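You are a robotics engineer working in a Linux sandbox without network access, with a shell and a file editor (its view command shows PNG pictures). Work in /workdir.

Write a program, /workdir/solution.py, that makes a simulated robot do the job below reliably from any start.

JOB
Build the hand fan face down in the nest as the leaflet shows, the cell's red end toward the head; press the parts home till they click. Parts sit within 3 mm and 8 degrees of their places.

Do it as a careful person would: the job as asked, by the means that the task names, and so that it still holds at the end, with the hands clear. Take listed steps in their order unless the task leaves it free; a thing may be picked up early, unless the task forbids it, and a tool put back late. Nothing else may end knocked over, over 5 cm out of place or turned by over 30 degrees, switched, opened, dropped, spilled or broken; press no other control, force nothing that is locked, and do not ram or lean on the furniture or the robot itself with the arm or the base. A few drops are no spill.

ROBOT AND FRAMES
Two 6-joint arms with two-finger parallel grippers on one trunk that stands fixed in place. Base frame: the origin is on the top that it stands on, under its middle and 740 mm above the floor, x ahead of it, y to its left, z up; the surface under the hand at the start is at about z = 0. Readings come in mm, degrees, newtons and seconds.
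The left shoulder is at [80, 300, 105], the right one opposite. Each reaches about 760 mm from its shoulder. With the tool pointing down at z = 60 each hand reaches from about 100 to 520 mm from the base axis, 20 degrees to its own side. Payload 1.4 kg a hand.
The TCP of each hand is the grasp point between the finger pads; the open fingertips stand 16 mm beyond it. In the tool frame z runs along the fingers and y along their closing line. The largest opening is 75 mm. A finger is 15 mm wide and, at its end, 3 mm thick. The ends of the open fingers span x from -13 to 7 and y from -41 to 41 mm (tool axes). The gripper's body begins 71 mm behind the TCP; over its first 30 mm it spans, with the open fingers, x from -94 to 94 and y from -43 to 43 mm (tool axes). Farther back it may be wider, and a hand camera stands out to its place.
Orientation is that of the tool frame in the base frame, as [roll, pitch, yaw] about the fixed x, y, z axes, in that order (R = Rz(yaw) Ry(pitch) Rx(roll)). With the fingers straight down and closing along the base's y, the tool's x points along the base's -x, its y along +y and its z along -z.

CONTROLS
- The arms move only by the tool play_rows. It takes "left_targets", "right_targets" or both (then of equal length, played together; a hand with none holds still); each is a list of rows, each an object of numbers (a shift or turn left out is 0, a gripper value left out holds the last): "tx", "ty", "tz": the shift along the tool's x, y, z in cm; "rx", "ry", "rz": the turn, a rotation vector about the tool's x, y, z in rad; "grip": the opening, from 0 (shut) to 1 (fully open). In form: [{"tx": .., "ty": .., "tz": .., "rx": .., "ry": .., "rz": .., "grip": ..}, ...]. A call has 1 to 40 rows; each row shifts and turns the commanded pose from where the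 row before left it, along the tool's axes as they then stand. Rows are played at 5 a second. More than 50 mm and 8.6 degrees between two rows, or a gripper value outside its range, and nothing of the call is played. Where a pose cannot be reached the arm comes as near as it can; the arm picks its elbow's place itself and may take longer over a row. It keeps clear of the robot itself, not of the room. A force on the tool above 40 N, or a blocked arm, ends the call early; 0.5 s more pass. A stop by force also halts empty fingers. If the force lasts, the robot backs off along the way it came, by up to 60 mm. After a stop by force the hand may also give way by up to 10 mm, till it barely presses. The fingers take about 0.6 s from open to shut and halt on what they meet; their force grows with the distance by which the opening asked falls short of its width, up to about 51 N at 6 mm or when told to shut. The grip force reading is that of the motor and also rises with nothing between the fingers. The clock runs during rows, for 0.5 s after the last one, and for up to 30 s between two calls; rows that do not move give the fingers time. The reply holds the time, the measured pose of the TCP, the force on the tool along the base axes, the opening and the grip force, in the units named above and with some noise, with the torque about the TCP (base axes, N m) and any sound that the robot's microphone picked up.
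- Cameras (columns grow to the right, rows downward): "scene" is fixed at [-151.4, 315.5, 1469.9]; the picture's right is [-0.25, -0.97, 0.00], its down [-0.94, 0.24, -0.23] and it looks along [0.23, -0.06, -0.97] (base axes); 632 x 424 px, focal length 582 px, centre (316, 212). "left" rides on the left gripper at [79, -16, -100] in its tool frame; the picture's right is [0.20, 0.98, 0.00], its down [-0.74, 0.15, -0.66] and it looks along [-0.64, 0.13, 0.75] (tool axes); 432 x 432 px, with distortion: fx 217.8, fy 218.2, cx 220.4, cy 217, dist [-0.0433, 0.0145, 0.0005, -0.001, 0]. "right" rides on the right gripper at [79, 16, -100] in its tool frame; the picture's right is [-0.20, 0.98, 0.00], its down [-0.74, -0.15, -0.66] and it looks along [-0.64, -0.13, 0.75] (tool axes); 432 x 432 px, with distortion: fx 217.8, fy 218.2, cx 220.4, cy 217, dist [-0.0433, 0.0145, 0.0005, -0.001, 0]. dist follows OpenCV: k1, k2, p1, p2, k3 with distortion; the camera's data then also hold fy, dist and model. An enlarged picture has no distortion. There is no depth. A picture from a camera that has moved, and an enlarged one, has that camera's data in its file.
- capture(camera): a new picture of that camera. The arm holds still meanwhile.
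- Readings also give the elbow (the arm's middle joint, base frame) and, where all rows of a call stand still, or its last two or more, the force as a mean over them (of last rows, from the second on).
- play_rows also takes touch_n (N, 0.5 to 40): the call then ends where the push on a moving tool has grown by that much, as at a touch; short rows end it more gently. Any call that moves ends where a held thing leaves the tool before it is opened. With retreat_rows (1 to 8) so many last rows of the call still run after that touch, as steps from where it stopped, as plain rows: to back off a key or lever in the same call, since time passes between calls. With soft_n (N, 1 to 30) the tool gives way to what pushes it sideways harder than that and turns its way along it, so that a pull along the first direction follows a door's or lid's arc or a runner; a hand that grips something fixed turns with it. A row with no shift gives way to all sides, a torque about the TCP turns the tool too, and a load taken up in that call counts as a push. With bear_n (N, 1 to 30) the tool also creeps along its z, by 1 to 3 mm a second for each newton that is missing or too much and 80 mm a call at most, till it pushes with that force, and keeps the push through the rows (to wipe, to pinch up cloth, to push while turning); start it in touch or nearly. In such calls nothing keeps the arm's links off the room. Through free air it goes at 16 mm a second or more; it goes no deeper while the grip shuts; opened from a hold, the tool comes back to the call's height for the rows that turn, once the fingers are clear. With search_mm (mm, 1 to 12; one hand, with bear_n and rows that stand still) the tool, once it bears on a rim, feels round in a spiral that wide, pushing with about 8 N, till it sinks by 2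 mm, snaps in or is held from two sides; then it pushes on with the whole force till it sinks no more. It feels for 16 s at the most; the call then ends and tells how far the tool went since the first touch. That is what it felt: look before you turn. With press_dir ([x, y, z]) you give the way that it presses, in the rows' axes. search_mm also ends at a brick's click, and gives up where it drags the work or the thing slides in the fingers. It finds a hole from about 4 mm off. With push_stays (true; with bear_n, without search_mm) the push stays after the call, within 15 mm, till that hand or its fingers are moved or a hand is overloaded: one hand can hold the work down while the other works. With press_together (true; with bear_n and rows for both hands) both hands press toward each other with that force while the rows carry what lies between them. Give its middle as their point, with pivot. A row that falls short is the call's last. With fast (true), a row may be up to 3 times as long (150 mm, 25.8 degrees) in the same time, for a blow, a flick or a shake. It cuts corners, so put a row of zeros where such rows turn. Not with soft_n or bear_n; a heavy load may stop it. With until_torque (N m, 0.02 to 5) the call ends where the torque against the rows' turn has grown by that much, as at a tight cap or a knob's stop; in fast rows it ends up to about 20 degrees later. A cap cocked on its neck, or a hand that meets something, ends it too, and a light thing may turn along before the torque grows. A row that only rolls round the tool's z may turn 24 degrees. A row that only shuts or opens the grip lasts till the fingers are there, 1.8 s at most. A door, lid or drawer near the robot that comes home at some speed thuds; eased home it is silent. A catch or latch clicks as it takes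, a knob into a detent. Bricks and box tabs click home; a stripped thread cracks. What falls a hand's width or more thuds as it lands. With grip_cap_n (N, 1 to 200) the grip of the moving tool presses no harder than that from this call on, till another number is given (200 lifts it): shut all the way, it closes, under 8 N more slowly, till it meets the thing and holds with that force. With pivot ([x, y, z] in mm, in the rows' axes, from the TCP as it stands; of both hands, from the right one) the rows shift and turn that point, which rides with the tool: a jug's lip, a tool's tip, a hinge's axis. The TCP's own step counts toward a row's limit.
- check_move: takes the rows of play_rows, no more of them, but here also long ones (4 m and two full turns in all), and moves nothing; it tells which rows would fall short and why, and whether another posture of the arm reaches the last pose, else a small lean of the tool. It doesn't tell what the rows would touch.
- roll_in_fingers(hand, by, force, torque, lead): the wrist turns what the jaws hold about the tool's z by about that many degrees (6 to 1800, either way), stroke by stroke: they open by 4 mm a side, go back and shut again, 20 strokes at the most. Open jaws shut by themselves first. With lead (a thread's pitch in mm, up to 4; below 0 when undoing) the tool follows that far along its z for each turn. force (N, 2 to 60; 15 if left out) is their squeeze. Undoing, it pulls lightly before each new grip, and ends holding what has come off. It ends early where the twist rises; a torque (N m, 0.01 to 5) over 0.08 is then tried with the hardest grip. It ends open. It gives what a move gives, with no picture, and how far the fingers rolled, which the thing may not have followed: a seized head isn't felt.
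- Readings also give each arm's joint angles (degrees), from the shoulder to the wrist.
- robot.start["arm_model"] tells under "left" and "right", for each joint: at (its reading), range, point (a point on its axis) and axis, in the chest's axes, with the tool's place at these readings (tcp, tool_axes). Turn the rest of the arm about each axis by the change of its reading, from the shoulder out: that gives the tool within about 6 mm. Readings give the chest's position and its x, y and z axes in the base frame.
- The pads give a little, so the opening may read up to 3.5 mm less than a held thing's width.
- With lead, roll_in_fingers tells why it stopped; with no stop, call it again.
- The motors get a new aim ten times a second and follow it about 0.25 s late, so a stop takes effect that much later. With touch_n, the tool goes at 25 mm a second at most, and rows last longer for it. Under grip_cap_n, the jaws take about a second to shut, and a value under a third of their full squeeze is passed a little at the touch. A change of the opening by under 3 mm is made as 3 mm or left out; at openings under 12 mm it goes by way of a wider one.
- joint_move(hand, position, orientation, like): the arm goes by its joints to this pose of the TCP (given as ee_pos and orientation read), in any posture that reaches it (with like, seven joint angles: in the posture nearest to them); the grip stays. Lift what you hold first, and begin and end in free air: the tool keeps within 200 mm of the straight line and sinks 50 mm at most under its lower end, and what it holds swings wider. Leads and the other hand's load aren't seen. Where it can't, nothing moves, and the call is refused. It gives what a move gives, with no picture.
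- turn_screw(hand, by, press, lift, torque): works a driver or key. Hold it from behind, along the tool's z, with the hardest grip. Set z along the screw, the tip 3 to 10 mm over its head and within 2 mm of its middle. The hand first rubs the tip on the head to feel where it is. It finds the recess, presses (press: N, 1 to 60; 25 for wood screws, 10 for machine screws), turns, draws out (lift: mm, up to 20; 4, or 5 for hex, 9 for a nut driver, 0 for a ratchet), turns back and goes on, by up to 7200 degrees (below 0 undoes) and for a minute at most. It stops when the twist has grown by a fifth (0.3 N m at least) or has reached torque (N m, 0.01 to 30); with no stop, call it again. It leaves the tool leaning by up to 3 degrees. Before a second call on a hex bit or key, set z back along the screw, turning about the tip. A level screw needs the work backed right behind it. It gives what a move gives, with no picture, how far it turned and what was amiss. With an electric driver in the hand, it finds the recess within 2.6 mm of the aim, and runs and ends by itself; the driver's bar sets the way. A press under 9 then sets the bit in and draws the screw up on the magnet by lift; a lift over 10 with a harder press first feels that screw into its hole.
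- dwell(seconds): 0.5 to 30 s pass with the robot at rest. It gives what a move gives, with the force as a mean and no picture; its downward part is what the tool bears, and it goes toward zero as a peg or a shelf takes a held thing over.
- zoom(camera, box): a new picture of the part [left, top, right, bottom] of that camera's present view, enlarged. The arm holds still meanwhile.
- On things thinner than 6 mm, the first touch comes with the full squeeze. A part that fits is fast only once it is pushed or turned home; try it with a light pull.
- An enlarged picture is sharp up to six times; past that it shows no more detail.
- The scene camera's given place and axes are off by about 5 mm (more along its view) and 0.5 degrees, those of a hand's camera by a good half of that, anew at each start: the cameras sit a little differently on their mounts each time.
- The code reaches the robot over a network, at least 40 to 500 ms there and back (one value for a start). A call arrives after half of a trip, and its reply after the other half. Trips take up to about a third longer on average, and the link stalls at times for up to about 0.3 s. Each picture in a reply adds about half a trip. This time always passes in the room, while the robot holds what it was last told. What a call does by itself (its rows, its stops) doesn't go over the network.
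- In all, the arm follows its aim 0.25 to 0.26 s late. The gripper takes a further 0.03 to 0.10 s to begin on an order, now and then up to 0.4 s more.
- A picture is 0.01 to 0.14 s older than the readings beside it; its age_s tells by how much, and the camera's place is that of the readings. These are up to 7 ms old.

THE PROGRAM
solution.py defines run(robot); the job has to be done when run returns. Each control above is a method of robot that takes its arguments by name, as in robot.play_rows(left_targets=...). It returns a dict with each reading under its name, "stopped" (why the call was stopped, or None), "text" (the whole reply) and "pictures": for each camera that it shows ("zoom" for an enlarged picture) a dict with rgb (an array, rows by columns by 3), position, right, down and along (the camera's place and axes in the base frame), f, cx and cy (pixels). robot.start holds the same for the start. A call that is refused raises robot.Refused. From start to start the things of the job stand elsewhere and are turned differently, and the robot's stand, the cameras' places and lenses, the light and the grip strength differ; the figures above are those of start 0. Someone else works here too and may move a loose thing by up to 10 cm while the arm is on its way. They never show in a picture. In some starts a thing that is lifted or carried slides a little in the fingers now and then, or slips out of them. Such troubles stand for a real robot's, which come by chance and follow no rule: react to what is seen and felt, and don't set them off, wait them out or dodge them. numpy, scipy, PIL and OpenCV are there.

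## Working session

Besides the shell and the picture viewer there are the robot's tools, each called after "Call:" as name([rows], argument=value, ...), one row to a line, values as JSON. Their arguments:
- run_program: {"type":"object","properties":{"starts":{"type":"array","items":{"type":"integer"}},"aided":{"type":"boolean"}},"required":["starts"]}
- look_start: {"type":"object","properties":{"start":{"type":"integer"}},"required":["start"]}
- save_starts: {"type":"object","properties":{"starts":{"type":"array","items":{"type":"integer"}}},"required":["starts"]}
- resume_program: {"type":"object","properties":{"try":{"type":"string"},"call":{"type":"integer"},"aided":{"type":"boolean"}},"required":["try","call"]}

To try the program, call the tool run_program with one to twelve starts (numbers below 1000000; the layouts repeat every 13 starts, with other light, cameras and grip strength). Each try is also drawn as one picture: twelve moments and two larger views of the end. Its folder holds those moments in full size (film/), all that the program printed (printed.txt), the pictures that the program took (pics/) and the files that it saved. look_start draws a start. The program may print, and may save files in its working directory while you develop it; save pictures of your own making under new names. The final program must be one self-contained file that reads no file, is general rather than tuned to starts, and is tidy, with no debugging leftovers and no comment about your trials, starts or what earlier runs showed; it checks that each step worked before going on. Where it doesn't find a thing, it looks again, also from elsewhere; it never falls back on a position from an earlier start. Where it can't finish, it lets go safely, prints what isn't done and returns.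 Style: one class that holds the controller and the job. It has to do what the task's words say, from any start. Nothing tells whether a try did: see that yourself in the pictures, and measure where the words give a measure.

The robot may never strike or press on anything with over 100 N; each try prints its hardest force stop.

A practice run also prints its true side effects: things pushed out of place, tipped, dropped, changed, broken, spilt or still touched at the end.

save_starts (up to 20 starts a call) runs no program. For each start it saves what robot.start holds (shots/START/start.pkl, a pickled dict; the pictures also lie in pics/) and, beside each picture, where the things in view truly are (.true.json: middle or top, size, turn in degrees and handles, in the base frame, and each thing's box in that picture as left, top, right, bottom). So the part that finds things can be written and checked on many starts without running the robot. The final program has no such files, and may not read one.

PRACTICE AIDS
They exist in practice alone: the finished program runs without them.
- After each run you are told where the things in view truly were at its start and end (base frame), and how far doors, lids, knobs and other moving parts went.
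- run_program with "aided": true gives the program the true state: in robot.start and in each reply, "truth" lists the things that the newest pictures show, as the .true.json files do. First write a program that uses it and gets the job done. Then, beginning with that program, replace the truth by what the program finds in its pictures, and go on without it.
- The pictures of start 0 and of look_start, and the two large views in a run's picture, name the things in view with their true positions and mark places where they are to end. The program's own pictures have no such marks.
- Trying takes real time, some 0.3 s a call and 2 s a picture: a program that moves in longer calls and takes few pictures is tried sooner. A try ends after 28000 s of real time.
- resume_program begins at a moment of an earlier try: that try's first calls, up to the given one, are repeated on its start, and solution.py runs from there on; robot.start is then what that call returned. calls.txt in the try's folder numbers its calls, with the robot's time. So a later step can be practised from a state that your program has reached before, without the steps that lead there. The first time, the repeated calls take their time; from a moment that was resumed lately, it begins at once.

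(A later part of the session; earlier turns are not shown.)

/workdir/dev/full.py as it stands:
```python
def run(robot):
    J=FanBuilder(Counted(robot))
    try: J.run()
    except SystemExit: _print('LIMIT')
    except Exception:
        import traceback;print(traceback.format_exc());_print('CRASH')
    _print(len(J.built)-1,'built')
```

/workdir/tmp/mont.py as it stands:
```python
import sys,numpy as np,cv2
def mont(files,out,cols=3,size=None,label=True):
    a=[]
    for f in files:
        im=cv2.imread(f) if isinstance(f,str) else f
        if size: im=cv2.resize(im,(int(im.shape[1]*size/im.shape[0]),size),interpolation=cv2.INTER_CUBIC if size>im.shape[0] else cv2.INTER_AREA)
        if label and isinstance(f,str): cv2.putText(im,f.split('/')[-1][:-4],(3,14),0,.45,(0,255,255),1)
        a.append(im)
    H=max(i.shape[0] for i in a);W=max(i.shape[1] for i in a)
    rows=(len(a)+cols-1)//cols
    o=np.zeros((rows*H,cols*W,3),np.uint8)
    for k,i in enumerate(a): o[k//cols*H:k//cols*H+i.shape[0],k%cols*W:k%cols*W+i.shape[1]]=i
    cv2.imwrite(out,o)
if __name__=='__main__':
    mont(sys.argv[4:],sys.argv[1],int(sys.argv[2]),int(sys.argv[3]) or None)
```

Call:
run_program(starts=[97,98,99,100,101,102,103,104,105,106,107,108])

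```text
start 97: the program ran to its end; ended at 1068 s after 784 calls; force stops 0; side effects: none; picture: runs/090_start97/film.png
truly, at the start (base frame, mm): front housing middle [52.0, 450.0, 13.0], turned 28.0 degrees; ceramic cooler tile middle [292.0, 411.0, 16.0], turned -106.0 degrees; round grille middle [96.0, 81.0, 6.0], turned -5.0 degrees; copper heat sink middle [397.0, 285.0, 5.0], turned 141.0 degrees; small motor middle [153.0, 247.0, 8.0], turned -16.0 degrees; small rotor middle [192.0, 500.0, 8.0], turned -48.0 degrees; bare frame middle [237.0, 26.0, 9.0], turned -159.0 degrees; driver board middle [278.0, 363.0, 19.0], turned -106.0 degrees; banded cell middle [114.0, 187.0, 9.0], turned -114.0 degrees; cell clamp middle [119.0, -80.0, 6.0], turned -72.0 degrees; wire loop middle [263.0, 315.0, 16.0], turned -106.0 degrees; open back shell middle [400.0, 26.0, 17.0], turned 9.0 degrees; trim ring middle [253.0, -127.0, 5.0], turned -68.0 degrees; parts pallet middle [278.0, 363.0, 8.0], turned -106.0 degrees; carton of trim rings middle [599.0, -345.0, 55.0], turned -88.0 degrees; hand fan leaflet middle [586.0, 170.0, 133.0], turned -86.0 degrees
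truly, at the end (base frame, mm): front housing middle [334.0, 176.0, 23.0], turned -89.0 degrees; ceramic cooler tile middle [334.0, 176.0, 18.0], turned -88.0 degrees; round grille middle [333.0, 176.0, 67.0], turned 41.0 degrees; copper heat sink middle [334.0, 176.0, 24.0], turned 91.0 degrees; small rotor middle [334.0, 176.0, 46.0], turned -154.0 degrees; bare frame middle [282.0, 176.0, 32.0], turned -90.0 degrees; driver board middle [292.0, 176.0, 37.0], turned -90.0 degrees; wire loop middle [194.0, 175.0, 34.0], turned -90.0 degrees; open back shell middle [283.0, 175.0, 45.0], turned -90.0 degrees; trim ring middle [334.0, 176.0, 70.0], turned 146.0 degrees; parts pallet middle [278.0, 363.0, 8.0], turned -106.0 degrees
The fan is built.

start 98: the program ran to its end; ended at 1446 s after 1054 calls; force stops 0; side effects: none; picture: runs/090_start98/film.png
truly, at the start (base frame, mm): front housing middle [421.0, 240.0, 13.0], turned -33.0 degrees; ceramic cooler tile middle [189.0, 441.0, 16.0], turned -74.0 degrees; copper heat sink middle [307.0, 85.0, 5.0], turned -11.0 degrees; small rotor middle [281.0, 558.0, 8.0], turned -63.0 degrees; bare frame middle [362.0, 401.0, 9.0], turned 118.0 degrees; driver board middle [202.0, 393.0, 19.0], turned -74.0 degrees; banded cell middle [25.0, 151.0, 9.0], turned -158.0 degrees; cell clamp middle [229.0, -147.0, 6.0], turned 178.0 degrees; wire loop middle [215.0, 345.0, 16.0], turned -74.0 degrees; open back shell middle [392.0, 49.0, 17.0], turned 12.0 degrees; carton of trim rings middle [599.0, -345.0, 55.0], turned -88.0 degrees; hand fan leaflet middle [587.0, 169.0, 133.0], turned -92.0 degrees; carton of rotors middle [593.0, -155.0, 85.0], turned -89.0 degrees; parts pallet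 middle [202.0, 393.0, 8.0], turned -74.0 degrees; carton of back shells middle [599.0, 505.0, 70.0], turned -91.0 degrees; carton of drums middle [593.0, -575.0, 55.0], turned -92.0 degrees
truly, at the end (base frame, mm): front housing middle [333.0, 175.0, 23.0], turned -89.0 degrees; round grille middle [333.0, 175.0, 67.0], turned -53.0 degrees; copper heat sink middle [333.0, 175.0, 24.0], turned 91.0 degrees; small rotor middle [333.0, 175.0, 46.0], turned -153.0 degrees; bare frame middle [282.0, 175.0, 32.0], turned -90.0 degrees; open back shell middle [283.0, 175.0, 45.0], turned -90.0 degrees; trim ring middle [333.0, 175.0, 70.0], turned 173.0 degrees
The fan is built.

start 99: the program ran to its end; ended at 1169 s after 833 calls; force stops 0; side effects: none; picture: runs/090_start99/film.png
truly, at the start (base frame, mm): front housing middle [97.0, 91.0, 13.0], turned -4.0 degrees; ceramic cooler tile middle [245.0, 384.0, 16.0], turned -100.0 degrees; round grille middle [255.0, -115.0, 6.0], turned 69.0 degrees; copper heat sink middle [421.0, 420.0, 5.0], turned -37.0 degrees; small motor middle [368.0, 389.0, 8.0], turned -45.0 degrees; small rotor middle [259.0, 463.0, 8.0], turned -82.0 degrees; bare frame middle [357.0, 277.0, 9.0], turned -161.0 degrees; driver board middle [237.0, 335.0, 19.0], turned -100.0 degrees; banded cell middle [137.0, 369.0, 9.0], turned -79.0 degrees; cell clamp middle [155.0, 180.0, 6.0], turned 83.0 degrees; wire loop middle [227.0, 286.0, 16.0], turned -100.0 degrees; open back shell middle [296.0, 45.0, 17.0], turned -25.0 degrees; trim ring middle [345.0, -123.0, 5.0], turned -17.0 degrees; parts pallet middle [237.0, 335.0, 8.0], turned -100.0 degrees; hand fan leaflet middle [573.0, 178.0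, 133.0], turned -90.0 degrees; carton of trim rings middle [599.0, -345.0, 55.0], turned -88.0 degrees
truly, at the end (base frame, mm): front housing middle [333.0, 175.0, 23.0], turned -90.0 degrees; round grille middle [333.0, 175.0, 67.0], turned -7.0 degrees; copper heat sink middle [333.0, 175.0, 24.0], turned -90.0 degrees; small motor middle [333.0, 175.0, 34.0], turned -56.0 degrees; small rotor middle [333.0, 175.0, 46.0], turned -157.0 degrees; bare frame middle [281.0, 175.0, 32.0], turned -90.0 degrees; wire loop middle [193.0, 175.0, 34.0], turned -91.0 degrees; open back shell middle [283.0, 175.0, 45.0], turned -90.0 degrees; trim ring middle [333.0, 175.0, 70.0], turned 28.0 degrees; parts pallet middle [236.0, 337.0, 8.0], turned -99.0 degrees
The fan is built.

start 100: the program ran to its end; ended at 1461 s after 1002 calls; force stops 0; side effects: none; picture: runs/090_start100/film.png
truly, at the start (base frame, mm): front housing middle [352.0, 278.0, 13.0], turned 117.0 degrees; round grille middle [221.0, 40.0, 6.0], turned 19.0 degrees; copper heat sink middle [407.0, 182.0, 5.0], turned -95.0 degrees; small motor middle [219.0, 499.0, 8.0], turned 65.0 degrees; small rotor middle [408.0, 501.0, 8.0], turned -34.0 degrees; bare frame middle [139.0, 141.0, 9.0], turned -91.0 degrees; driver board middle [225.0, 336.0, 19.0], turned -86.0 degrees; banded cell middle [113.0, -36.0, 9.0], turned -126.0 degrees; cell clamp middle [124.0, 58.0, 6.0], turned -143.0 degrees; wire loop middle [228.0, 286.0, 16.0], turned -86.0 degrees; open back shell middle [412.0, 51.0, 17.0], turned 3.0 degrees; trim ring middle [210.0, -102.0, 5.0], turned 141.0 degrees; parts pallet middle [225.0, 336.0, 8.0], turned -86.0 degrees; carton of trim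 rings middle [599.0, -345.0, 55.0], turned -88.0 degrees; hand fan leaflet middle [588.0, 160.0, 133.0], turned -90.0 degrees; carton of rotors middle [593.0, -155.0, 85.0], turned -89.0 degrees
truly, at the end (base frame, mm): front housing middle [333.0, 175.0, 23.0], turned -89.0 degrees; round grille middle [332.0, 175.0, 67.0], turned 47.0 degrees; copper heat sink middle [333.0, 175.0, 24.0], turned -180.0 degrees; small rotor middle [333.0, 175.0, 46.0], turned -154.0 degrees; bare frame middle [281.0, 175.0, 32.0], turned -90.0 degrees; wire loop middle [193.0, 174.0, 34.0], turned -88.0 degrees; open back shell middle [283.0, 175.0, 45.0], turned -89.0 degrees; trim ring middle [333.0, 175.0, 70.0], turned -155.0 degrees; parts pallet middle [225.0, 336.0, 8.0], turned -86.0 degrees
The fan is built.

start 101: the program ran to its end; ended at 1781 s after 1203 calls; force stops 0; side effects: none; picture: runs/090_start101/film.png
truly, at the start (base frame, mm): front housing middle [118.0, 449.0, 13.0], turned 109.0 degrees; round grille middle [103.0, -86.0, 6.0], turned -134.0 degrees; copper heat sink middle [367.0, 259.0, 5.0], turned 162.0 degrees; small motor middle [346.0, 611.0, 8.0], turned -139.0 degrees; small rotor middle [138.0, 228.0, 8.0], turned -99.0 degrees; bare frame middle [327.0, 497.0, 9.0], turned 142.0 degrees; driver board middle [222.0, 305.0, 19.0], turned -102.0 degrees; banded cell middle [446.0, 93.0, 9.0], turned 20.0 degrees; cell clamp middle [270.0, 64.0, 6.0], turned -24.0 degrees; wire loop middle [210.0, 257.0, 16.0], turned -102.0 degrees; open back shell middle [350.0, 8.0, 17.0], turned -13.0 degrees; trim ring middle [300.0, -186.0, 5.0], turned 157.0 degrees; parts pallet middle [222.0, 305.0, 8.0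], turned -102.0 degrees; carton of trim rings middle [599.0, -345.0, 55.0], turned -88.0 degrees; hand fan leaflet middle [592.0, 180.0, 133.0], turned -87.0 degrees; carton of rotors middle [593.0, -155.0, 85.0], turned -89.0 degrees
truly, at the end (base frame, mm): front housing middle [332.0, 175.0, 23.0], turned -88.0 degrees; round grille middle [103.0, -86.0, 6.0], turned -134.0 degrees; copper heat sink middle [332.0, 175.0, 24.0], turned -178.0 degrees; small rotor middle [332.0, 175.0, 46.0], turned -151.0 degrees; bare frame middle [281.0, 175.0, 32.0], turned -90.0 degrees; driver board middle [291.0, 175.0, 37.0], turned -90.0 degrees; banded cell middle [246.0, 175.0, 34.0], turned -91.0 degrees; cell clamp middle [274.0, 175.0, 39.0], turned 97.0 degrees; wire loop middle [210.0, 257.0, 16.0], turned -102.0 degrees; open back shell middle [350.0, 8.0, 17.0], turned -13.0 degrees; trim ring middle [300.0, -186.0, 5.0], turned 157.0 degrees; parts pallet middle [222.0, 305.0, 8.0], turned -102.0 degrees
Stopped: the cell clamp is not to be seen.
Not built in: cell clamp, wire loop, back shell, grille, trim ring.

start 102: the program ran to its end; ended at 1326 s after 900 calls; force stops 0; side effects: none; picture: runs/090_start102/film.png
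truly, at the start (base frame, mm): front housing middle [439.0, 216.0, 13.0], turned -7.0 degrees; ceramic cooler tile middle [186.0, 427.0, 16.0], turned -88.0 degrees; copper heat sink middle [246.0, 263.0, 5.0], turned -56.0 degrees; small motor middle [120.0, 234.0, 8.0], turned -175.0 degrees; small rotor middle [280.0, 344.0, 8.0], turned 137.0 degrees; bare frame middle [382.0, 417.0, 9.0], turned 7.0 degrees; driver board middle [187.0, 377.0, 19.0], turned -88.0 degrees; banded cell middle [332.0, 264.0, 9.0], turned 24.0 degrees; wire loop middle [188.0, 327.0, 16.0], turned -88.0 degrees; open back shell middle [389.0, 43.0, 17.0], turned -13.0 degrees; carton of trim rings middle [599.0, -345.0, 55.0], turned -88.0 degrees; hand fan leaflet middle [604.0, 189.0, 133.0], turned -87.0 degrees; carton of rotors middle [593.0, -155.0, 85.0], turned -89.0 degrees; parts pallet middle [187.0, 377.0, 8.0], turned -88.0 degrees; carton of back shells middle [599.0, 505.0, 70.0], turned -91.0 degrees; carton of drums middle [593.0, -575.0, 55.0], turned -92.0 degrees
truly, at the end (base frame, mm): front housing middle [333.0, 175.0, 23.0], turned -90.0 degrees; round grille middle [333.0, 175.0, 67.0], turned -127.0 degrees; copper heat sink middle [333.0, 175.0, 24.0], turned 0.0 degrees; small rotor middle [333.0, 175.0, 46.0], turned 133.0 degrees; bare frame middle [282.0, 175.0, 32.0], turned -90.0 degrees; banded cell middle [247.0, 175.0, 34.0], turned -91.0 degrees; open back shell middle [283.0, 175.0, 45.0], turned -90.0 degrees; trim ring middle [333.0, 175.0, 70.0], turned -40.0 degrees; parts pallet middle [188.0, 377.0, 8.0], turned -88.0 degrees
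The fan is built.

start 103: the program ran to its end; ended at 1129 s after 813 calls; force stops 0; side effects: none; picture: runs/090_start103/film.png
truly, at the start (base frame, mm): front housing middle [267.0, 520.0, 13.0], turned -61.0 degrees; ceramic cooler tile middle [175.0, 423.0, 16.0], turned -71.0 degrees; round grille middle [187.0, 65.0, 6.0], turned -134.0 degrees; copper heat sink middle [430.0, 269.0, 5.0], turned -170.0 degrees; small motor middle [89.0, 179.0, 8.0], turned 52.0 degrees; small rotor middle [164.0, 248.0, 8.0], turned -164.0 degrees; bare frame middle [318.0, 348.0, 9.0], turned 164.0 degrees; banded cell middle [281.0, 75.0, 9.0], turned 115.0 degrees; cell clamp middle [397.0, 204.0, 6.0], turned 77.0 degrees; wire loop middle [206.0, 328.0, 16.0], turned -71.0 degrees; open back shell middle [391.0, 53.0, 17.0], turned 7.0 degrees; trim ring middle [286.0, -179.0, 5.0], turned 127.0 degrees; hand fan leaflet middle [581.0, 179.0, 133.0], turned -83.0 degrees; carton of trim rings middle [599.0, -345.0, 55.0], turned -88.0 degrees; carton of rotors middle [593.0, -155.0, 85.0], turned -89.0 degrees; parts pallet middle [191.0, 376.0, 8.0], turned -71.0 degrees
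truly, at the end (base frame, mm): front housing middle [333.0, 174.0, 23.0], turned -92.0 degrees; round grille middle [333.0, 174.0, 67.0], turned -107.0 degrees; copper heat sink middle [333.0, 174.0, 24.0], turned -92.0 degrees; small rotor middle [333.0, 174.0, 46.0], turned 131.0 degrees; bare frame middle [281.0, 175.0, 32.0], turned -90.0 degrees; cell clamp middle [248.0, 175.0, 39.0], turned 90.0 degrees; wire loop middle [193.0, 175.0, 34.0], turned -90.0 degrees; open back shell middle [282.0, 174.0, 45.0], turned -90.0 degrees; trim ring middle [333.0, 174.0, 70.0], turned -169.0 degrees; parts pallet middle [191.0, 376.0, 8.0], turned -71.0 degrees
The fan is built.

start 104: the program ran to its end; ended at 1542 s after 1163 calls; force stops 1, the hardest at 41 N; side effects: none; picture: runs/090_start104/film.png
truly, at the start (base frame, mm): front housing middle [170.0, 53.0, 13.0], turned 150.0 degrees; ceramic cooler tile middle [232.0, 416.0, 16.0], turned -123.0 degrees; round grille middle [347.0, -78.0, 6.0], turned -148.0 degrees; copper heat sink middle [240.0, 85.0, 5.0], turned -90.0 degrees; small motor middle [113.0, 460.0, 8.0], turned 155.0 degrees; small rotor middle [300.0, 564.0, 8.0], turned 158.0 degrees; bare frame middle [156.0, 598.0, 9.0], turned 15.0 degrees; driver board middle [204.0, 374.0, 19.0], turned -123.0 degrees; banded cell middle [186.0, -61.0, 9.0], turned -150.0 degrees; cell clamp middle [383.0, 266.0, 6.0], turned -99.0 degrees; wire loop middle [176.0, 332.0, 16.0], turned -123.0 degrees; open back shell middle [348.0, 109.0, 17.0], turned 19.0 degrees; trim ring middle [9.0, 130.0, 5.0], turned -63.0 degrees; hand fan leaflet middle [548.0, 235.0, 133.0], turned -87.0 degrees; carton of trim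 rings middle [549.0, -295.0, 55.0], turned -88.0 degrees; parts pallet middle [204.0, 374.0, 8.0], turned -123.0 degrees
truly, at the end (base frame, mm): front housing middle [284.0, 225.0, 23.0], turned -91.0 degrees; round grille middle [347.0, -78.0, 6.0], turned -148.0 degrees; small rotor middle [284.0, 225.0, 46.0], turned 74.0 degrees; bare frame middle [232.0, 225.0, 32.0], turned -90.0 degrees; driver board middle [242.0, 225.0, 37.0], turned -90.0 degrees; banded cell middle [200.0, 91.0, 9.0], turned -150.0 degrees; cell clamp middle [383.0, 266.0, 6.0], turned -99.0 degrees; open back shell middle [348.0, 109.0, 17.0], turned 19.0 degrees; trim ring middle [9.0, 130.0, 5.0], turned -63.0 degrees; parts pallet middle [204.0, 374.0, 8.0], turned -123.0 degrees; carton of back shells middle [549.0, 555.0, 70.0], turned -91.0 degrees; carton of drums middle [543.0, -525.0, 55.0], turned -92.0 degrees
Stopped: the cell slipped out of the fingers.
Not built in: cell, cell clamp, wire loop, back shell, grille, trim ring.

start 105: the program ran to its end; ended at 1278 s after 898 calls; force stops 0; side effects: none; picture: runs/090_start105/film.png
truly, at the start (base frame, mm): front housing middle [273.0, 90.0, 13.0], turned 67.0 degrees; ceramic cooler tile middle [145.0, 71.0, 16.0], turned -98.0 degrees; round grille middle [126.0, -474.0, 6.0], turned -7.0 degrees; copper heat sink middle [19.0, -120.0, 5.0], turned -89.0 degrees; small motor middle [401.0, -26.0, 8.0], turned 152.0 degrees; small rotor middle [121.0, 194.0, 8.0], turned -113.0 degrees; bare frame middle [264.0, -62.0, 9.0], turned -177.0 degrees; driver board middle [138.0, 22.0, 19.0], turned -98.0 degrees; banded cell middle [403.0, -300.0, 9.0], turned 166.0 degrees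; cell clamp middle [205.0, -106.0, 6.0], turned 104.0 degrees; wire loop middle [130.0, -28.0, 16.0], turned -98.0 degrees; open back shell middle [324.0, -346.0, 17.0], turned -13.0 degrees; trim ring middle [236.0, -511.0, 5.0], turned 38.0 degrees; carton of front housings middle [543.0, 345.0, 55.0], turned -92.0 degrees; carton of back shells middle [549.0, 155.0, 70.0], turned -91.0 degrees; hand fan leaflet middle [564.0, -159.0, 133.0], turned -90.0 degrees
truly, at the end (base frame, mm): front housing middle [282.0, -174.0, 23.0], turned -91.0 degrees; round grille middle [283.0, -174.0, 67.0], turned 100.0 degrees; small rotor middle [282.0, -174.0, 46.0], turned -165.0 degrees; bare frame middle [231.0, -175.0, 32.0], turned -89.0 degrees; wire loop middle [143.0, -176.0, 34.0], turned -90.0 degrees; open back shell middle [232.0, -174.0, 45.0], turned -90.0 degrees; trim ring middle [282.0, -174.0, 70.0], turned 118.0 degrees; carton of rotors middle [543.0, -505.0, 85.0], turned -89.0 degrees
The fan is built.

start 106: the program ran to its end; ended at 1140 s after 908 calls; force stops 0; side effects: none; picture: runs/090_start106/film.png
truly, at the start (base frame, mm): front housing middle [341.0, 389.0, 13.0], turned 106.0 degrees; ceramic cooler tile middle [225.0, 390.0, 16.0], turned -108.0 degrees; round grille middle [252.0, 92.0, 6.0], turned -128.0 degrees; copper heat sink middle [318.0, 485.0, 5.0], turned 26.0 degrees; small motor middle [343.0, 288.0, 8.0], turned 60.0 degrees; small rotor middle [380.0, 551.0, 8.0], turned -149.0 degrees; bare frame middle [132.0, 525.0, 9.0], turned 148.0 degrees; driver board middle [210.0, 342.0, 19.0], turned -108.0 degrees; banded cell middle [128.0, 80.0, 9.0], turned 13.0 degrees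; cell clamp middle [212.0, -17.0, 6.0], turned 92.0 degrees; open back shell middle [352.0, 11.0, 17.0], turned 5.0 degrees; trim ring middle [352.0, -136.0, 5.0], turned 7.0 degrees; hand fan leaflet middle [521.0, 188.0, 133.0], turned -91.0 degrees; carton of trim rings middle [599.0, -345.0, 55.0], turned -88.0 degrees; parts pallet middle [210.0, 342.0, 8.0], turned -108.0 degrees; carton of rotors middle [593.0, -155.0, 85.0], turned -89.0 degrees
truly, at the end (base frame, mm): front housing middle [333.0, 175.0, 23.0], turned -91.0 degrees; round grille middle [333.0, 176.0, 67.0], turned -2.0 degrees; copper heat sink middle [333.0, 175.0, 24.0], turned 0.0 degrees; small motor middle [333.0, 175.0, 34.0], turned 67.0 degrees; small rotor middle [333.0, 175.0, 46.0], turned 118.0 degrees; bare frame middle [282.0, 175.0, 32.0], turned -90.0 degrees; wire loop middle [193.0, 175.0, 34.0], turned -89.0 degrees; open back shell middle [283.0, 175.0, 45.0], turned -90.0 degrees; trim ring middle [333.0, 175.0, 70.0], turned 148.0 degrees
The fan is built.

start 107: the program ran to its end; ended at 1331 s after 844 calls; force stops 0; side effects: none; picture: runs/090_start107/film.png
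truly, at the start (base frame, mm): front housing middle [244.0, 163.0, 13.0], turned -133.0 degrees; ceramic cooler tile middle [159.0, 25.0, 16.0], turned -97.0 degrees; round grille middle [261.0, -462.0, 6.0], turned -124.0 degrees; copper heat sink middle [221.0, 91.0, 5.0], turned 69.0 degrees; small motor middle [30.0, 94.0, 8.0], turned 12.0 degrees; small rotor middle [94.0, 150.0, 8.0], turned -131.0 degrees; bare frame middle [365.0, 14.0, 9.0], turned 13.0 degrees; driver board middle [153.0, -25.0, 19.0], turned -97.0 degrees; banded cell middle [380.0, -218.0, 9.0], turned -144.0 degrees; cell clamp middle [237.0, -306.0, 6.0], turned -132.0 degrees; wire loop middle [146.0, -75.0, 16.0], turned -97.0 degrees; open back shell middle [363.0, -361.0, 17.0], turned -2.0 degrees; trim ring middle [122.0, -544.0, 5.0], turned 36.0 degrees; carton of front housings middle [543.0, 345.0, 55.0], turned -92.0 degrees; hand fan leaflet middle [550.0, -183.0, 133.0], turned -86.0 degrees; carton of back shells middle [549.0, 155.0, 70.0], turned -91.0 degrees
truly, at the end (base frame, mm): front housing middle [282.0, -175.0, 23.0], turned -87.0 degrees; round grille middle [283.0, -176.0, 67.0], turned -52.0 degrees; small rotor middle [282.0, -175.0, 46.0], turned -94.0 degrees; bare frame middle [231.0, -175.0, 32.0], turned -90.0 degrees; wire loop middle [143.0, -175.0, 34.0], turned -91.0 degrees; open back shell middle [232.0, -175.0, 45.0], turned -90.0 degrees; trim ring middle [282.0, -175.0, 70.0], turned 140.0 degrees; carton of rotors middle [543.0, -505.0, 85.0], turned -89.0 degrees
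The fan is built.

start 108: the program ran to its end; ended at 1286 s after 873 calls; force stops 0; side effects: none; picture: runs/090_start108/film.png
truly, at the start (base frame, mm): front housing middle [407.0, 360.0, 13.0], turned -135.0 degrees; ceramic cooler tile middle [287.0, 256.0, 16.0], turned -111.0 degrees; round grille middle [244.0, -67.0, 6.0], turned 102.0 degrees; copper heat sink middle [362.0, 254.0, 5.0], turned 164.0 degrees; small motor middle [183.0, 139.0, 8.0], turned -59.0 degrees; small rotor middle [375.0, 161.0, 8.0], turned -95.0 degrees; bare frame middle [169.0, 447.0, 9.0], turned 87.0 degrees; driver board middle [269.0, 209.0, 19.0], turned -111.0 degrees; banded cell middle [353.0, -254.0, 9.0], turned 88.0 degrees; cell clamp middle [406.0, -132.0, 6.0], turned -76.0 degrees; wire loop middle [251.0, 163.0, 16.0], turned -111.0 degrees; open back shell middle [385.0, -4.0, 17.0], turned -26.0 degrees; trim ring middle [84.0, -76.0, 5.0], turned 68.0 degrees; parts pallet middle [269.0, 209.0, 8.0], turned -111.0 degrees; carton of rotors middle [593.0, -255.0, 85.0], turned -89.0 degrees; carton of back shells middle [599.0, 405.0, 70.0], turned -91.0 degrees
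truly, at the end (base frame, mm): front housing middle [333.0, 75.0, 23.0], turned -91.0 degrees; round grille middle [332.0, 75.0, 67.0], turned -15.0 degrees; copper heat sink middle [333.0, 75.0, 24.0], turned 180.0 degrees; small rotor middle [333.0, 75.0, 46.0], turned -170.0 degrees; bare frame middle [281.0, 75.0, 32.0], turned -90.0 degrees; driver board middle [291.0, 75.0, 37.0], turned -89.0 degrees; wire loop middle [193.0, 75.0, 34.0], turned -90.0 degrees; open back shell middle [282.0, 75.0, 45.0], turned -91.0 degrees; trim ring middle [333.0, 75.0, 70.0], turned -102.0 degrees; parts pallet middle [269.0, 209.0, 8.0], turned -111.0 degrees
The fan is built.
```

```bash
cd /workdir; ls runs/090_start104 | head; ls runs/090_start104/pics | wc -l; head -c 1200 runs/090_start104/calls.txt; echo; grep -n -i -E "stop|left the|heard|thud" runs/090_start104/calls.txt | cut -c1-260 | head -50
```

```text
calls.txt
film
film.png
pics
printed.txt
solution.py
312
1 2.2 s play_rows
2 4.3 s play_rows
3 7.5 s play_rows
4 10.7 s play_rows
5 11.0 s zoom
6 13.3 s zoom
7 17.7 s play_rows
8 19.1 s play_rows
9 20.1 s play_rows
10 20.3 s zoom
11 21.8 s play_rows
12 22.7 s play_rows
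13 23.1 s zoom
14 24.1 s play_rows
15 24.4 s zoom
16 25.9 s play_rows
17 27.2 s play_rows
18 27.4 s zoom
19 30.0 s play_rows
20 31.0 s play_rows
21 31.3 s zoom
22 33.5 s play_rows
23 34.5 s play_rows
24 34.8 s zoom
25 36.7 s play_rows
26 37.7 s play_rows
27 38.0 s zoom
28 40.6 s play_rows
29 41.5 s play_rows
30 41.9 s zoom
31 46.7 s play_rows
32 47.7 s play_rows
33 47.9 s zoom
34 50.6 s play_rows
35 51.7 s play_rows
36 52.0 s zoom
37 54.9 s play_rows
38 55.8 s play_rows
39 56.1 s zoom
40 62.6 s play_rows
41 69.5 s play_rows
42 70.8 s play_rows
43 71.8 s play_rows
44 72.0 s zoom
45 73.5 s play_rows
46 74.5 s play_rows
47 74.8 s zoom
48 75.8 s play_rows
49 76.2 s zoom
50 77.6 s play_rows
51 78.9 s play_rows
52 79.2 s zoom
53 82.7 s play_rows
54 83.6 s play_rows
55 83.9 s zoom
56 87.1 s play_rows
57 88.0 s play_rows
58 88.3 s zoom
59 92.5 s play_rows
60 93.5 s play_rows
61 93.7 s zoom
62 96.9 s play_rows
63 97.9 s play_rows
64 98.2 s zoom
65 102.0 s play_rows
66 103.0 s play_
```

View /workdir/runs/090_start104/film.png

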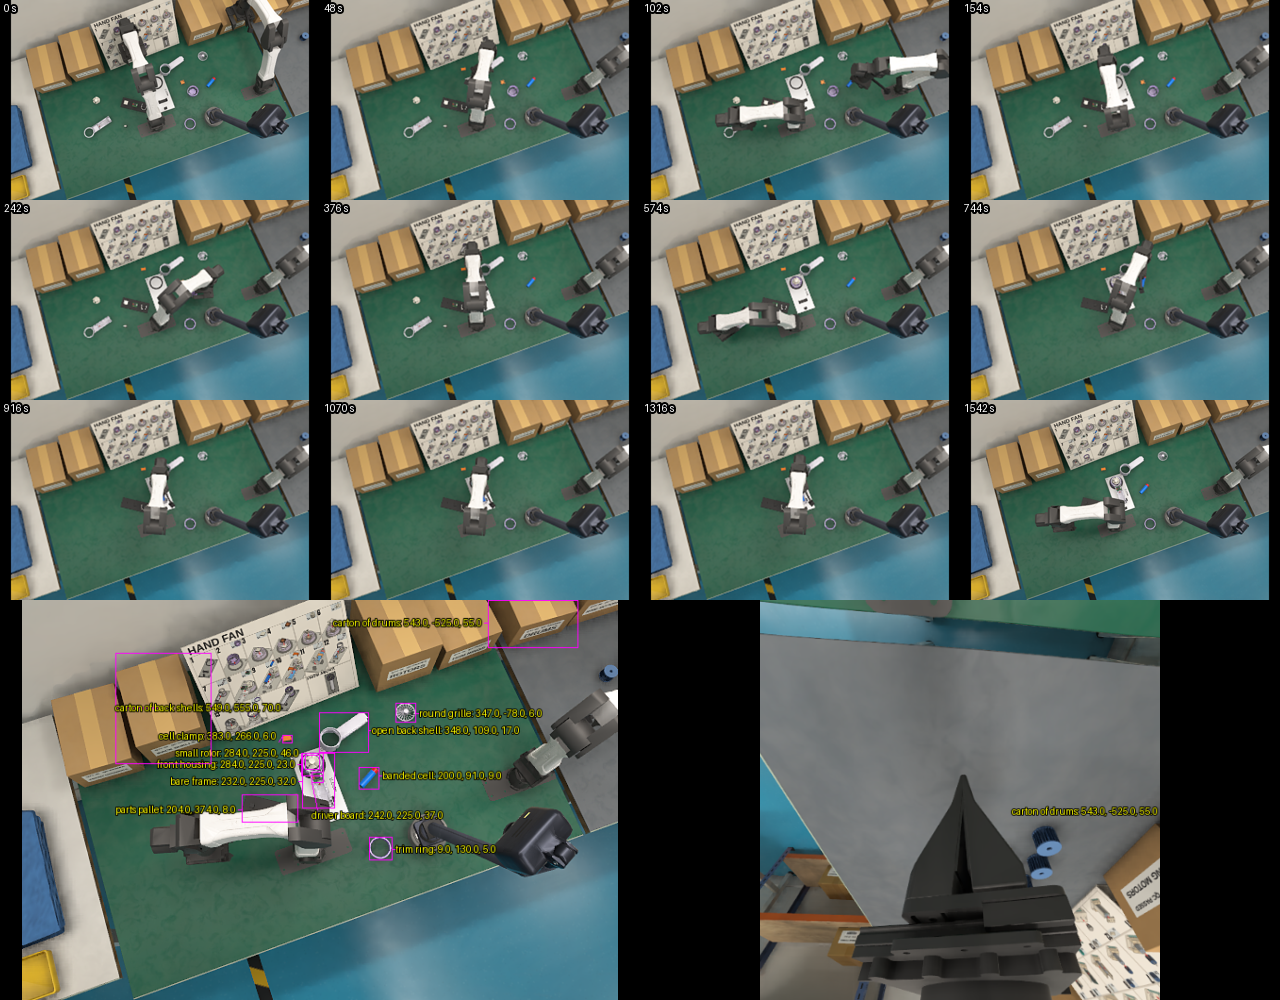

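```bash
cd /workdir; ./mk dev/full.py; ls runs/090_start104/pics/*.png | sed -n '96,156p' | xargs -n1 basename | tr '\n' ' '; python3 tmp/mont.py tmp/m104.png 8 200 $(ls runs/090_start104/pics/*.png | sed -n '88,151p')
```

```text
built
346_zoom.png 358_zoom.png 361_zoom.png 364_zoom.png 383_zoom.png 396_zoom.png 409_zoom.png 412_zoom.png 415_zoom.png 431_zoom.png 445_zoom.png 459_zoom.png 462_zoom.png 465_zoom.png 482_zoom.png 498_zoom.png 509_zoom.png 512_zoom.png 515_zoom.png 534_zoom.png 537_zoom.png 552_zoom.png 572_zoom.png 585_zoom.png 593_zoom.png 595_zoom.png 599_zoom.png 607_zoom.png 610_zoom.png 613_zoom.png 633_zoom.png 646_zoom.png 649_zoom.png 652_zoom.png 676_zoom.png 696_zoom.png 709_zoom.png 712_zoom.png 715_zoom.png 742_zoom.png 758_zoom.png 776_zoom.png 791_zoom.png 804_zoom.png 808_zoom.png 811_zoom.png 838_zoom.png 849_zoom.png 853_zoom.png 856_zoom.png 882_zoom.png 894_zoom.png 897_zoom.png 901_zoom.png 922_zoom.png 941_zoom.png 957_zoom.png 972_zoom.png 987_zoom.png 990_zoom.png 993_zoom.png 
```

View /workdir/tmp/m104.png

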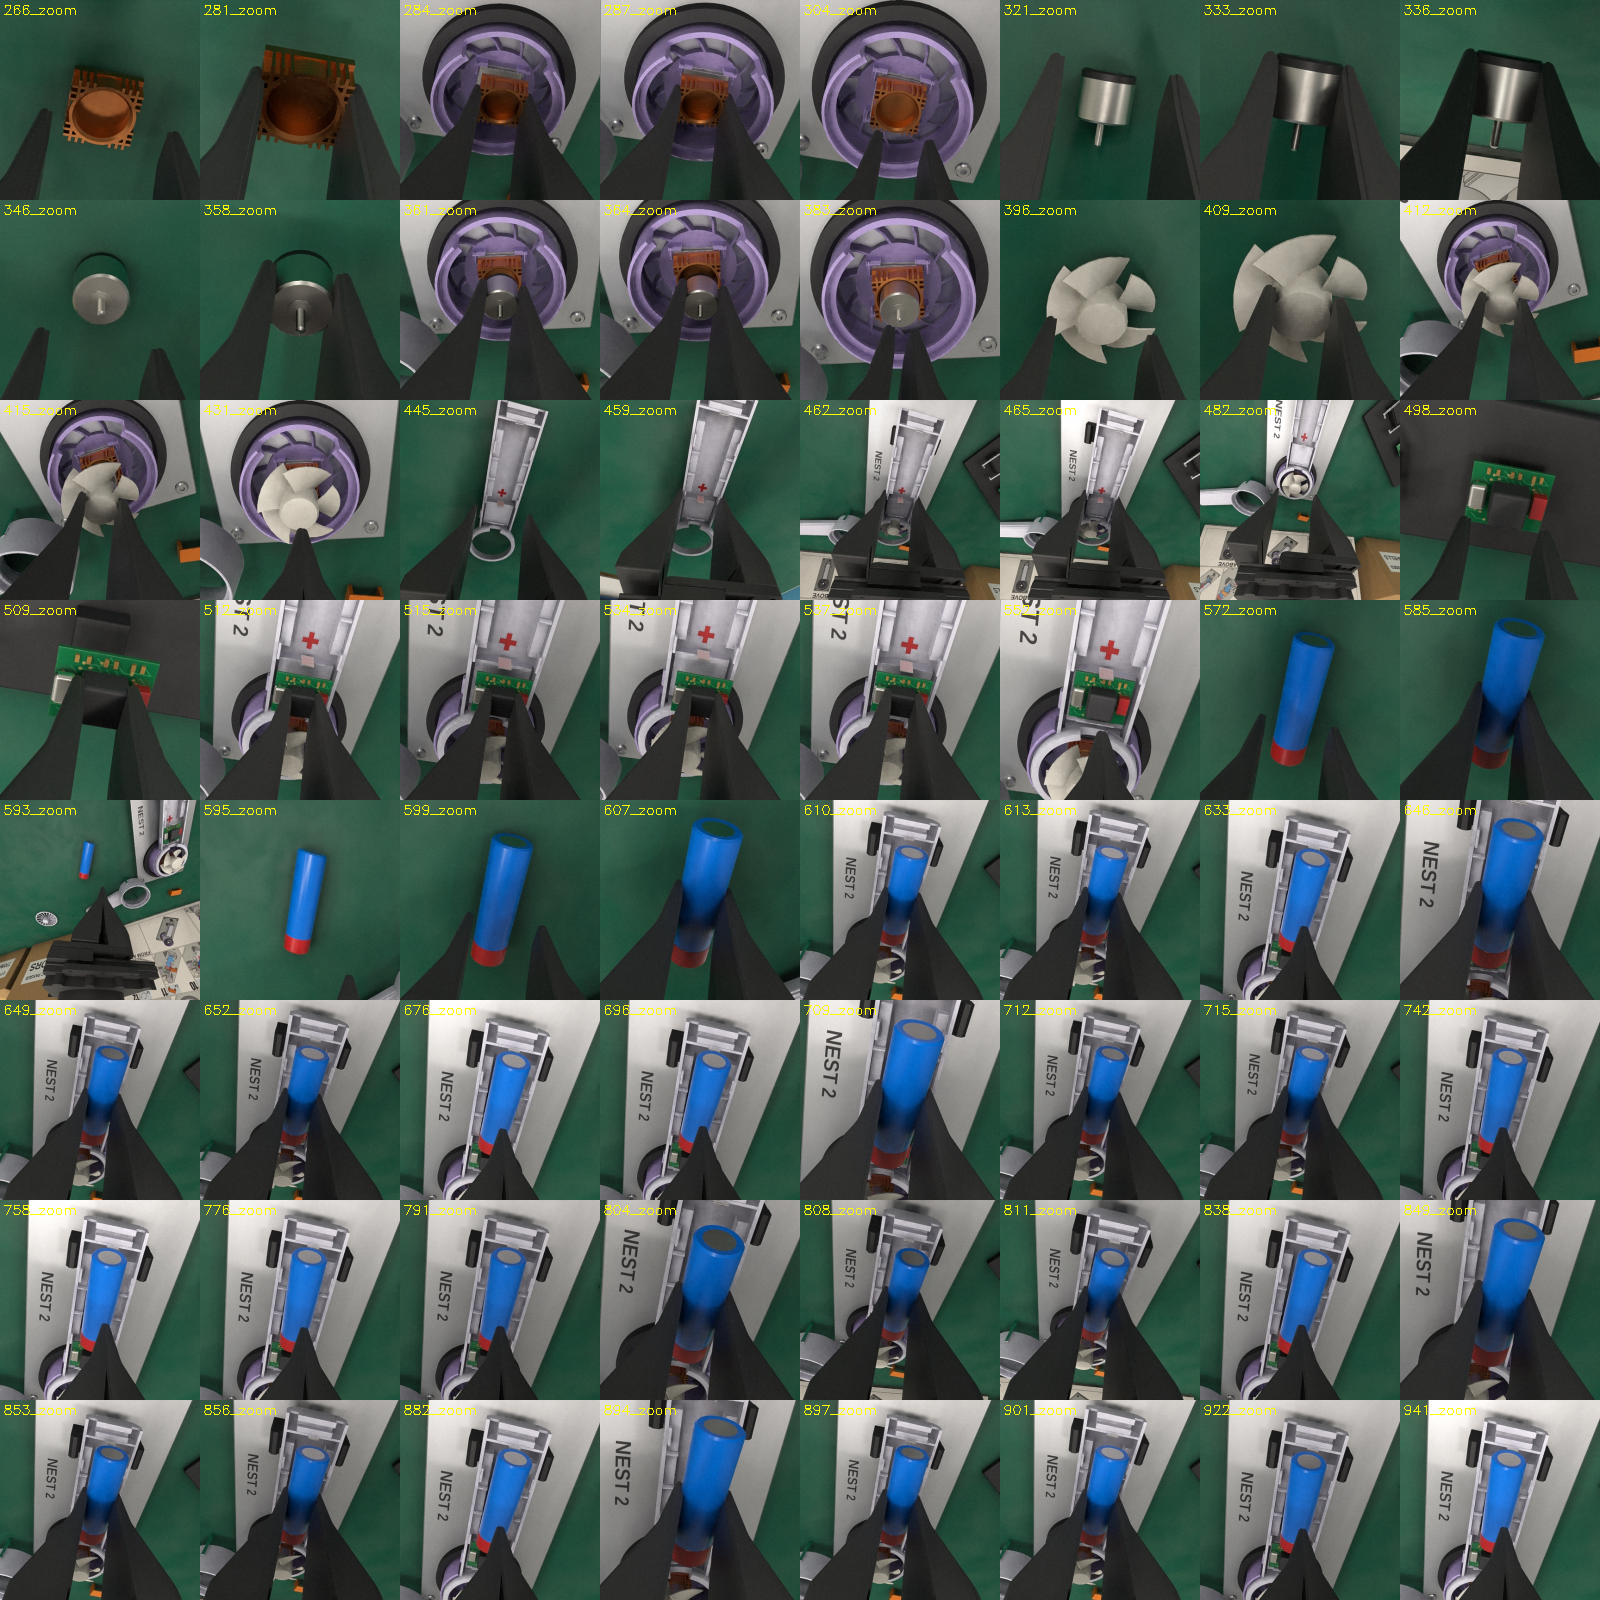

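Call:
run_program(starts=[104,101])

```text
start 104: the program ran to its end; ended at 2292 s after 1429 calls; force stops 0; side effects: none; picture: runs/091_start104/film.png
truly, at the start (base frame, mm): front housing middle [170.0, 53.0, 13.0], turned 150.0 degrees; ceramic cooler tile middle [232.0, 416.0, 16.0], turned -123.0 degrees; round grille middle [347.0, -78.0, 6.0], turned -148.0 degrees; copper heat sink middle [240.0, 85.0, 5.0], turned -90.0 degrees; small motor middle [113.0, 460.0, 8.0], turned 155.0 degrees; small rotor middle [300.0, 564.0, 8.0], turned 158.0 degrees; bare frame middle [156.0, 598.0, 9.0], turned 15.0 degrees; driver board middle [204.0, 374.0, 19.0], turned -123.0 degrees; banded cell middle [186.0, -61.0, 9.0], turned -150.0 degrees; cell clamp middle [383.0, 266.0, 6.0], turned -99.0 degrees; wire loop middle [176.0, 332.0, 16.0], turned -123.0 degrees; open back shell middle [348.0, 109.0, 17.0], turned 19.0 degrees; trim ring middle [9.0, 130.0, 5.0], turned -63.0 degrees; hand fan leaflet middle [548.0, 235.0, 133.0], turned -87.0 degrees; carton of trim rings middle [549.0, -295.0, 55.0], turned -88.0 degrees; parts pallet middle [204.0, 374.0, 8.0], turned -123.0 degrees
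truly, at the end (base frame, mm): front housing middle [282.0, 226.0, 23.0], turned -90.0 degrees; round grille middle [283.0, 226.0, 67.0], turned -38.0 degrees; copper heat sink middle [282.0, 226.0, 24.0], turned 1.0 degrees; small rotor middle [282.0, 226.0, 46.0], turned 76.0 degrees; bare frame middle [231.0, 225.0, 32.0], turned -90.0 degrees; cell clamp middle [197.0, 225.0, 39.0], turned -90.0 degrees; open back shell middle [232.0, 226.0, 45.0], turned -90.0 degrees; trim ring middle [282.0, 226.0, 70.0], turned 109.0 degrees; parts pallet middle [203.0, 373.0, 8.0], turned -123.0 degrees; carton of back shells middle [549.0, 555.0, 70.0], turned -91.0 degrees
13 built

start 101: the program ran to its end; ended at 1429 s after 913 calls; force stops 0; side effects: none; picture: runs/091_start101/film.png
truly, at the start (base frame, mm): front housing middle [118.0, 449.0, 13.0], turned 109.0 degrees; round grille middle [103.0, -86.0, 6.0], turned -134.0 degrees; copper heat sink middle [367.0, 259.0, 5.0], turned 162.0 degrees; small motor middle [346.0, 611.0, 8.0], turned -139.0 degrees; small rotor middle [138.0, 228.0, 8.0], turned -99.0 degrees; bare frame middle [327.0, 497.0, 9.0], turned 142.0 degrees; driver board middle [222.0, 305.0, 19.0], turned -102.0 degrees; banded cell middle [446.0, 93.0, 9.0], turned 20.0 degrees; cell clamp middle [270.0, 64.0, 6.0], turned -24.0 degrees; wire loop middle [210.0, 257.0, 16.0], turned -102.0 degrees; open back shell middle [350.0, 8.0, 17.0], turned -13.0 degrees; trim ring middle [300.0, -186.0, 5.0], turned 157.0 degrees; parts pallet middle [222.0, 305.0, 8.0], turned -102.0 degrees; carton of trim rings middle [599.0, -345.0, 55.0], turned -88.0 degrees; hand fan leaflet middle [592.0, 180.0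, 133.0], turned -87.0 degrees; carton of rotors middle [593.0, -155.0, 85.0], turned -89.0 degrees
truly, at the end (base frame, mm): front housing middle [333.0, 174.0, 23.0], turned -91.0 degrees; round grille middle [333.0, 174.0, 67.0], turned -165.0 degrees; copper heat sink middle [333.0, 174.0, 24.0], turned 179.0 degrees; small rotor middle [333.0, 174.0, 46.0], turned -155.0 degrees; bare frame middle [281.0, 175.0, 32.0], turned -91.0 degrees; banded cell middle [246.0, 175.0, 34.0], turned -91.0 degrees; wire loop middle [193.0, 176.0, 34.0], turned -90.0 degrees; open back shell middle [283.0, 174.0, 45.0], turned -90.0 degrees; trim ring middle [333.0, 174.0, 70.0], turned 132.0 degrees; parts pallet middle [222.0, 305.0, 8.0], turned -102.0 degrees
13 built
```

```bash
cd /workdir; python3 dev/sm.py runs/091_* | sed -E 's/\[[^]]*\]//g' | sed -E 's/(<<[^>]*>> )\1+/\1+ /g' | cut -c1-1300; awk '/^plan cell left/{f=1} /built cell /{f=0} f' runs/091_start104/log.txt | grep -v -E "settle|nest \[|work \[|strain|relaxed" | cut -c1-150 | head -90
```

```text
## runs/091_start101  t 1591 cpu 121
ready@73: | surveyed@154: | housing@208: Rl Dl L1 | tile@243: Dl L5 | sink@284: Dl L1* P14 | motor@361: Rl Dl L2* P14 | rotor@399: Dl L1* P19 | frame@472: Rl Dl L0* P19 | board@559: Dl L2 L4 L2* P14 | cell@631: Rl Dl L5* P9 | clamp@673: Dl L1* P14 | loop@723: Dl L3* P19 | shell@801: Rr Dl L2* P19 | grille@844: Dl L0 | ring@912: Rr Dl L2* P19 | !!The fan is built.
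## runs/091_start104  t 2752 cpu 288
ready@73: | surveyed@162: | housing@203: Dl L1 | tile@233: Dl L5 | sink@288: Dl nosight <<the heat sink is no longer where it was>> Dl L1* P19 | motor@356: Rl Dl L2* P19 | rotor@422: Dl nosight <<the rotor is no longer where it was>> Dl L2* P14 | frame@471: Dl L1* P24 | board@519: Dl L1* P14 | cell@567: Dl L5* P9 | clamp@682: Rl Dl L0 P24 L0* P14 | loop@1255: Dl(0.35) L2 P24 P29 L3 P24 P29 L3 P24 P29 L2 P24 P29 L3 P24 P29 L3 P24 P29 L4* P24 | shell@1330: Rl Dl L1* P24 | grille@1360: Dl L-0 | ring@1428: Dl {#1376 stopped in row 6 (left hand): the held thing left the tool; the commanded pose is now the measured one stopped in row 6 (left hand): the held th} <<the trim ring slipped out of the fingers>> Dl L1* P24 | !!The fan is built.
plan cell left direct 0.96 0
  sight [ 0.88 -1.37  0.88 -0.23 -0.16  0.1 ] 0.77 r 383.42 free z 0.97
  grip 16.7 18 off [0.68 0.13 0.25] [0.39 0.03 0.24]
  in hand [ 0.17  0.17  0.12  0.22  0.23 -0.2 ] 0.71 90.44 0.71 90.44 
== checkpoint 533 over cell t 842 cpu 80
  in hand [-0.03 -0.06  0.02 -0.09 -0.06  0.05] 0.67 83.41 0.67 83.41 
  in hand [-0.03  0.01  0.01  0.04 -0.11  0.08] 0.66 82.12 0.66 82.12 
  start [ 1.13  1.52 14.98] dipped [-0.03 -0.34 10.52]
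  start [ 0.79  0.83 12.69] dipped [ 0.15 -1.03  7.18]
  slid [-0.23 -0.64  5.27]
  lowered [-0.23 -0.64  5.27] [-0.2 -0.5 -0.7]
  placed [-0.07  0.11  4.4  -0.6  -0.37  0.07] 0.69 93.24 0.7 95.91 
  #565  heard: snap
  push 9 [-0.72  0.27 -6.11] [-0.5 -0.2  5.2]
```

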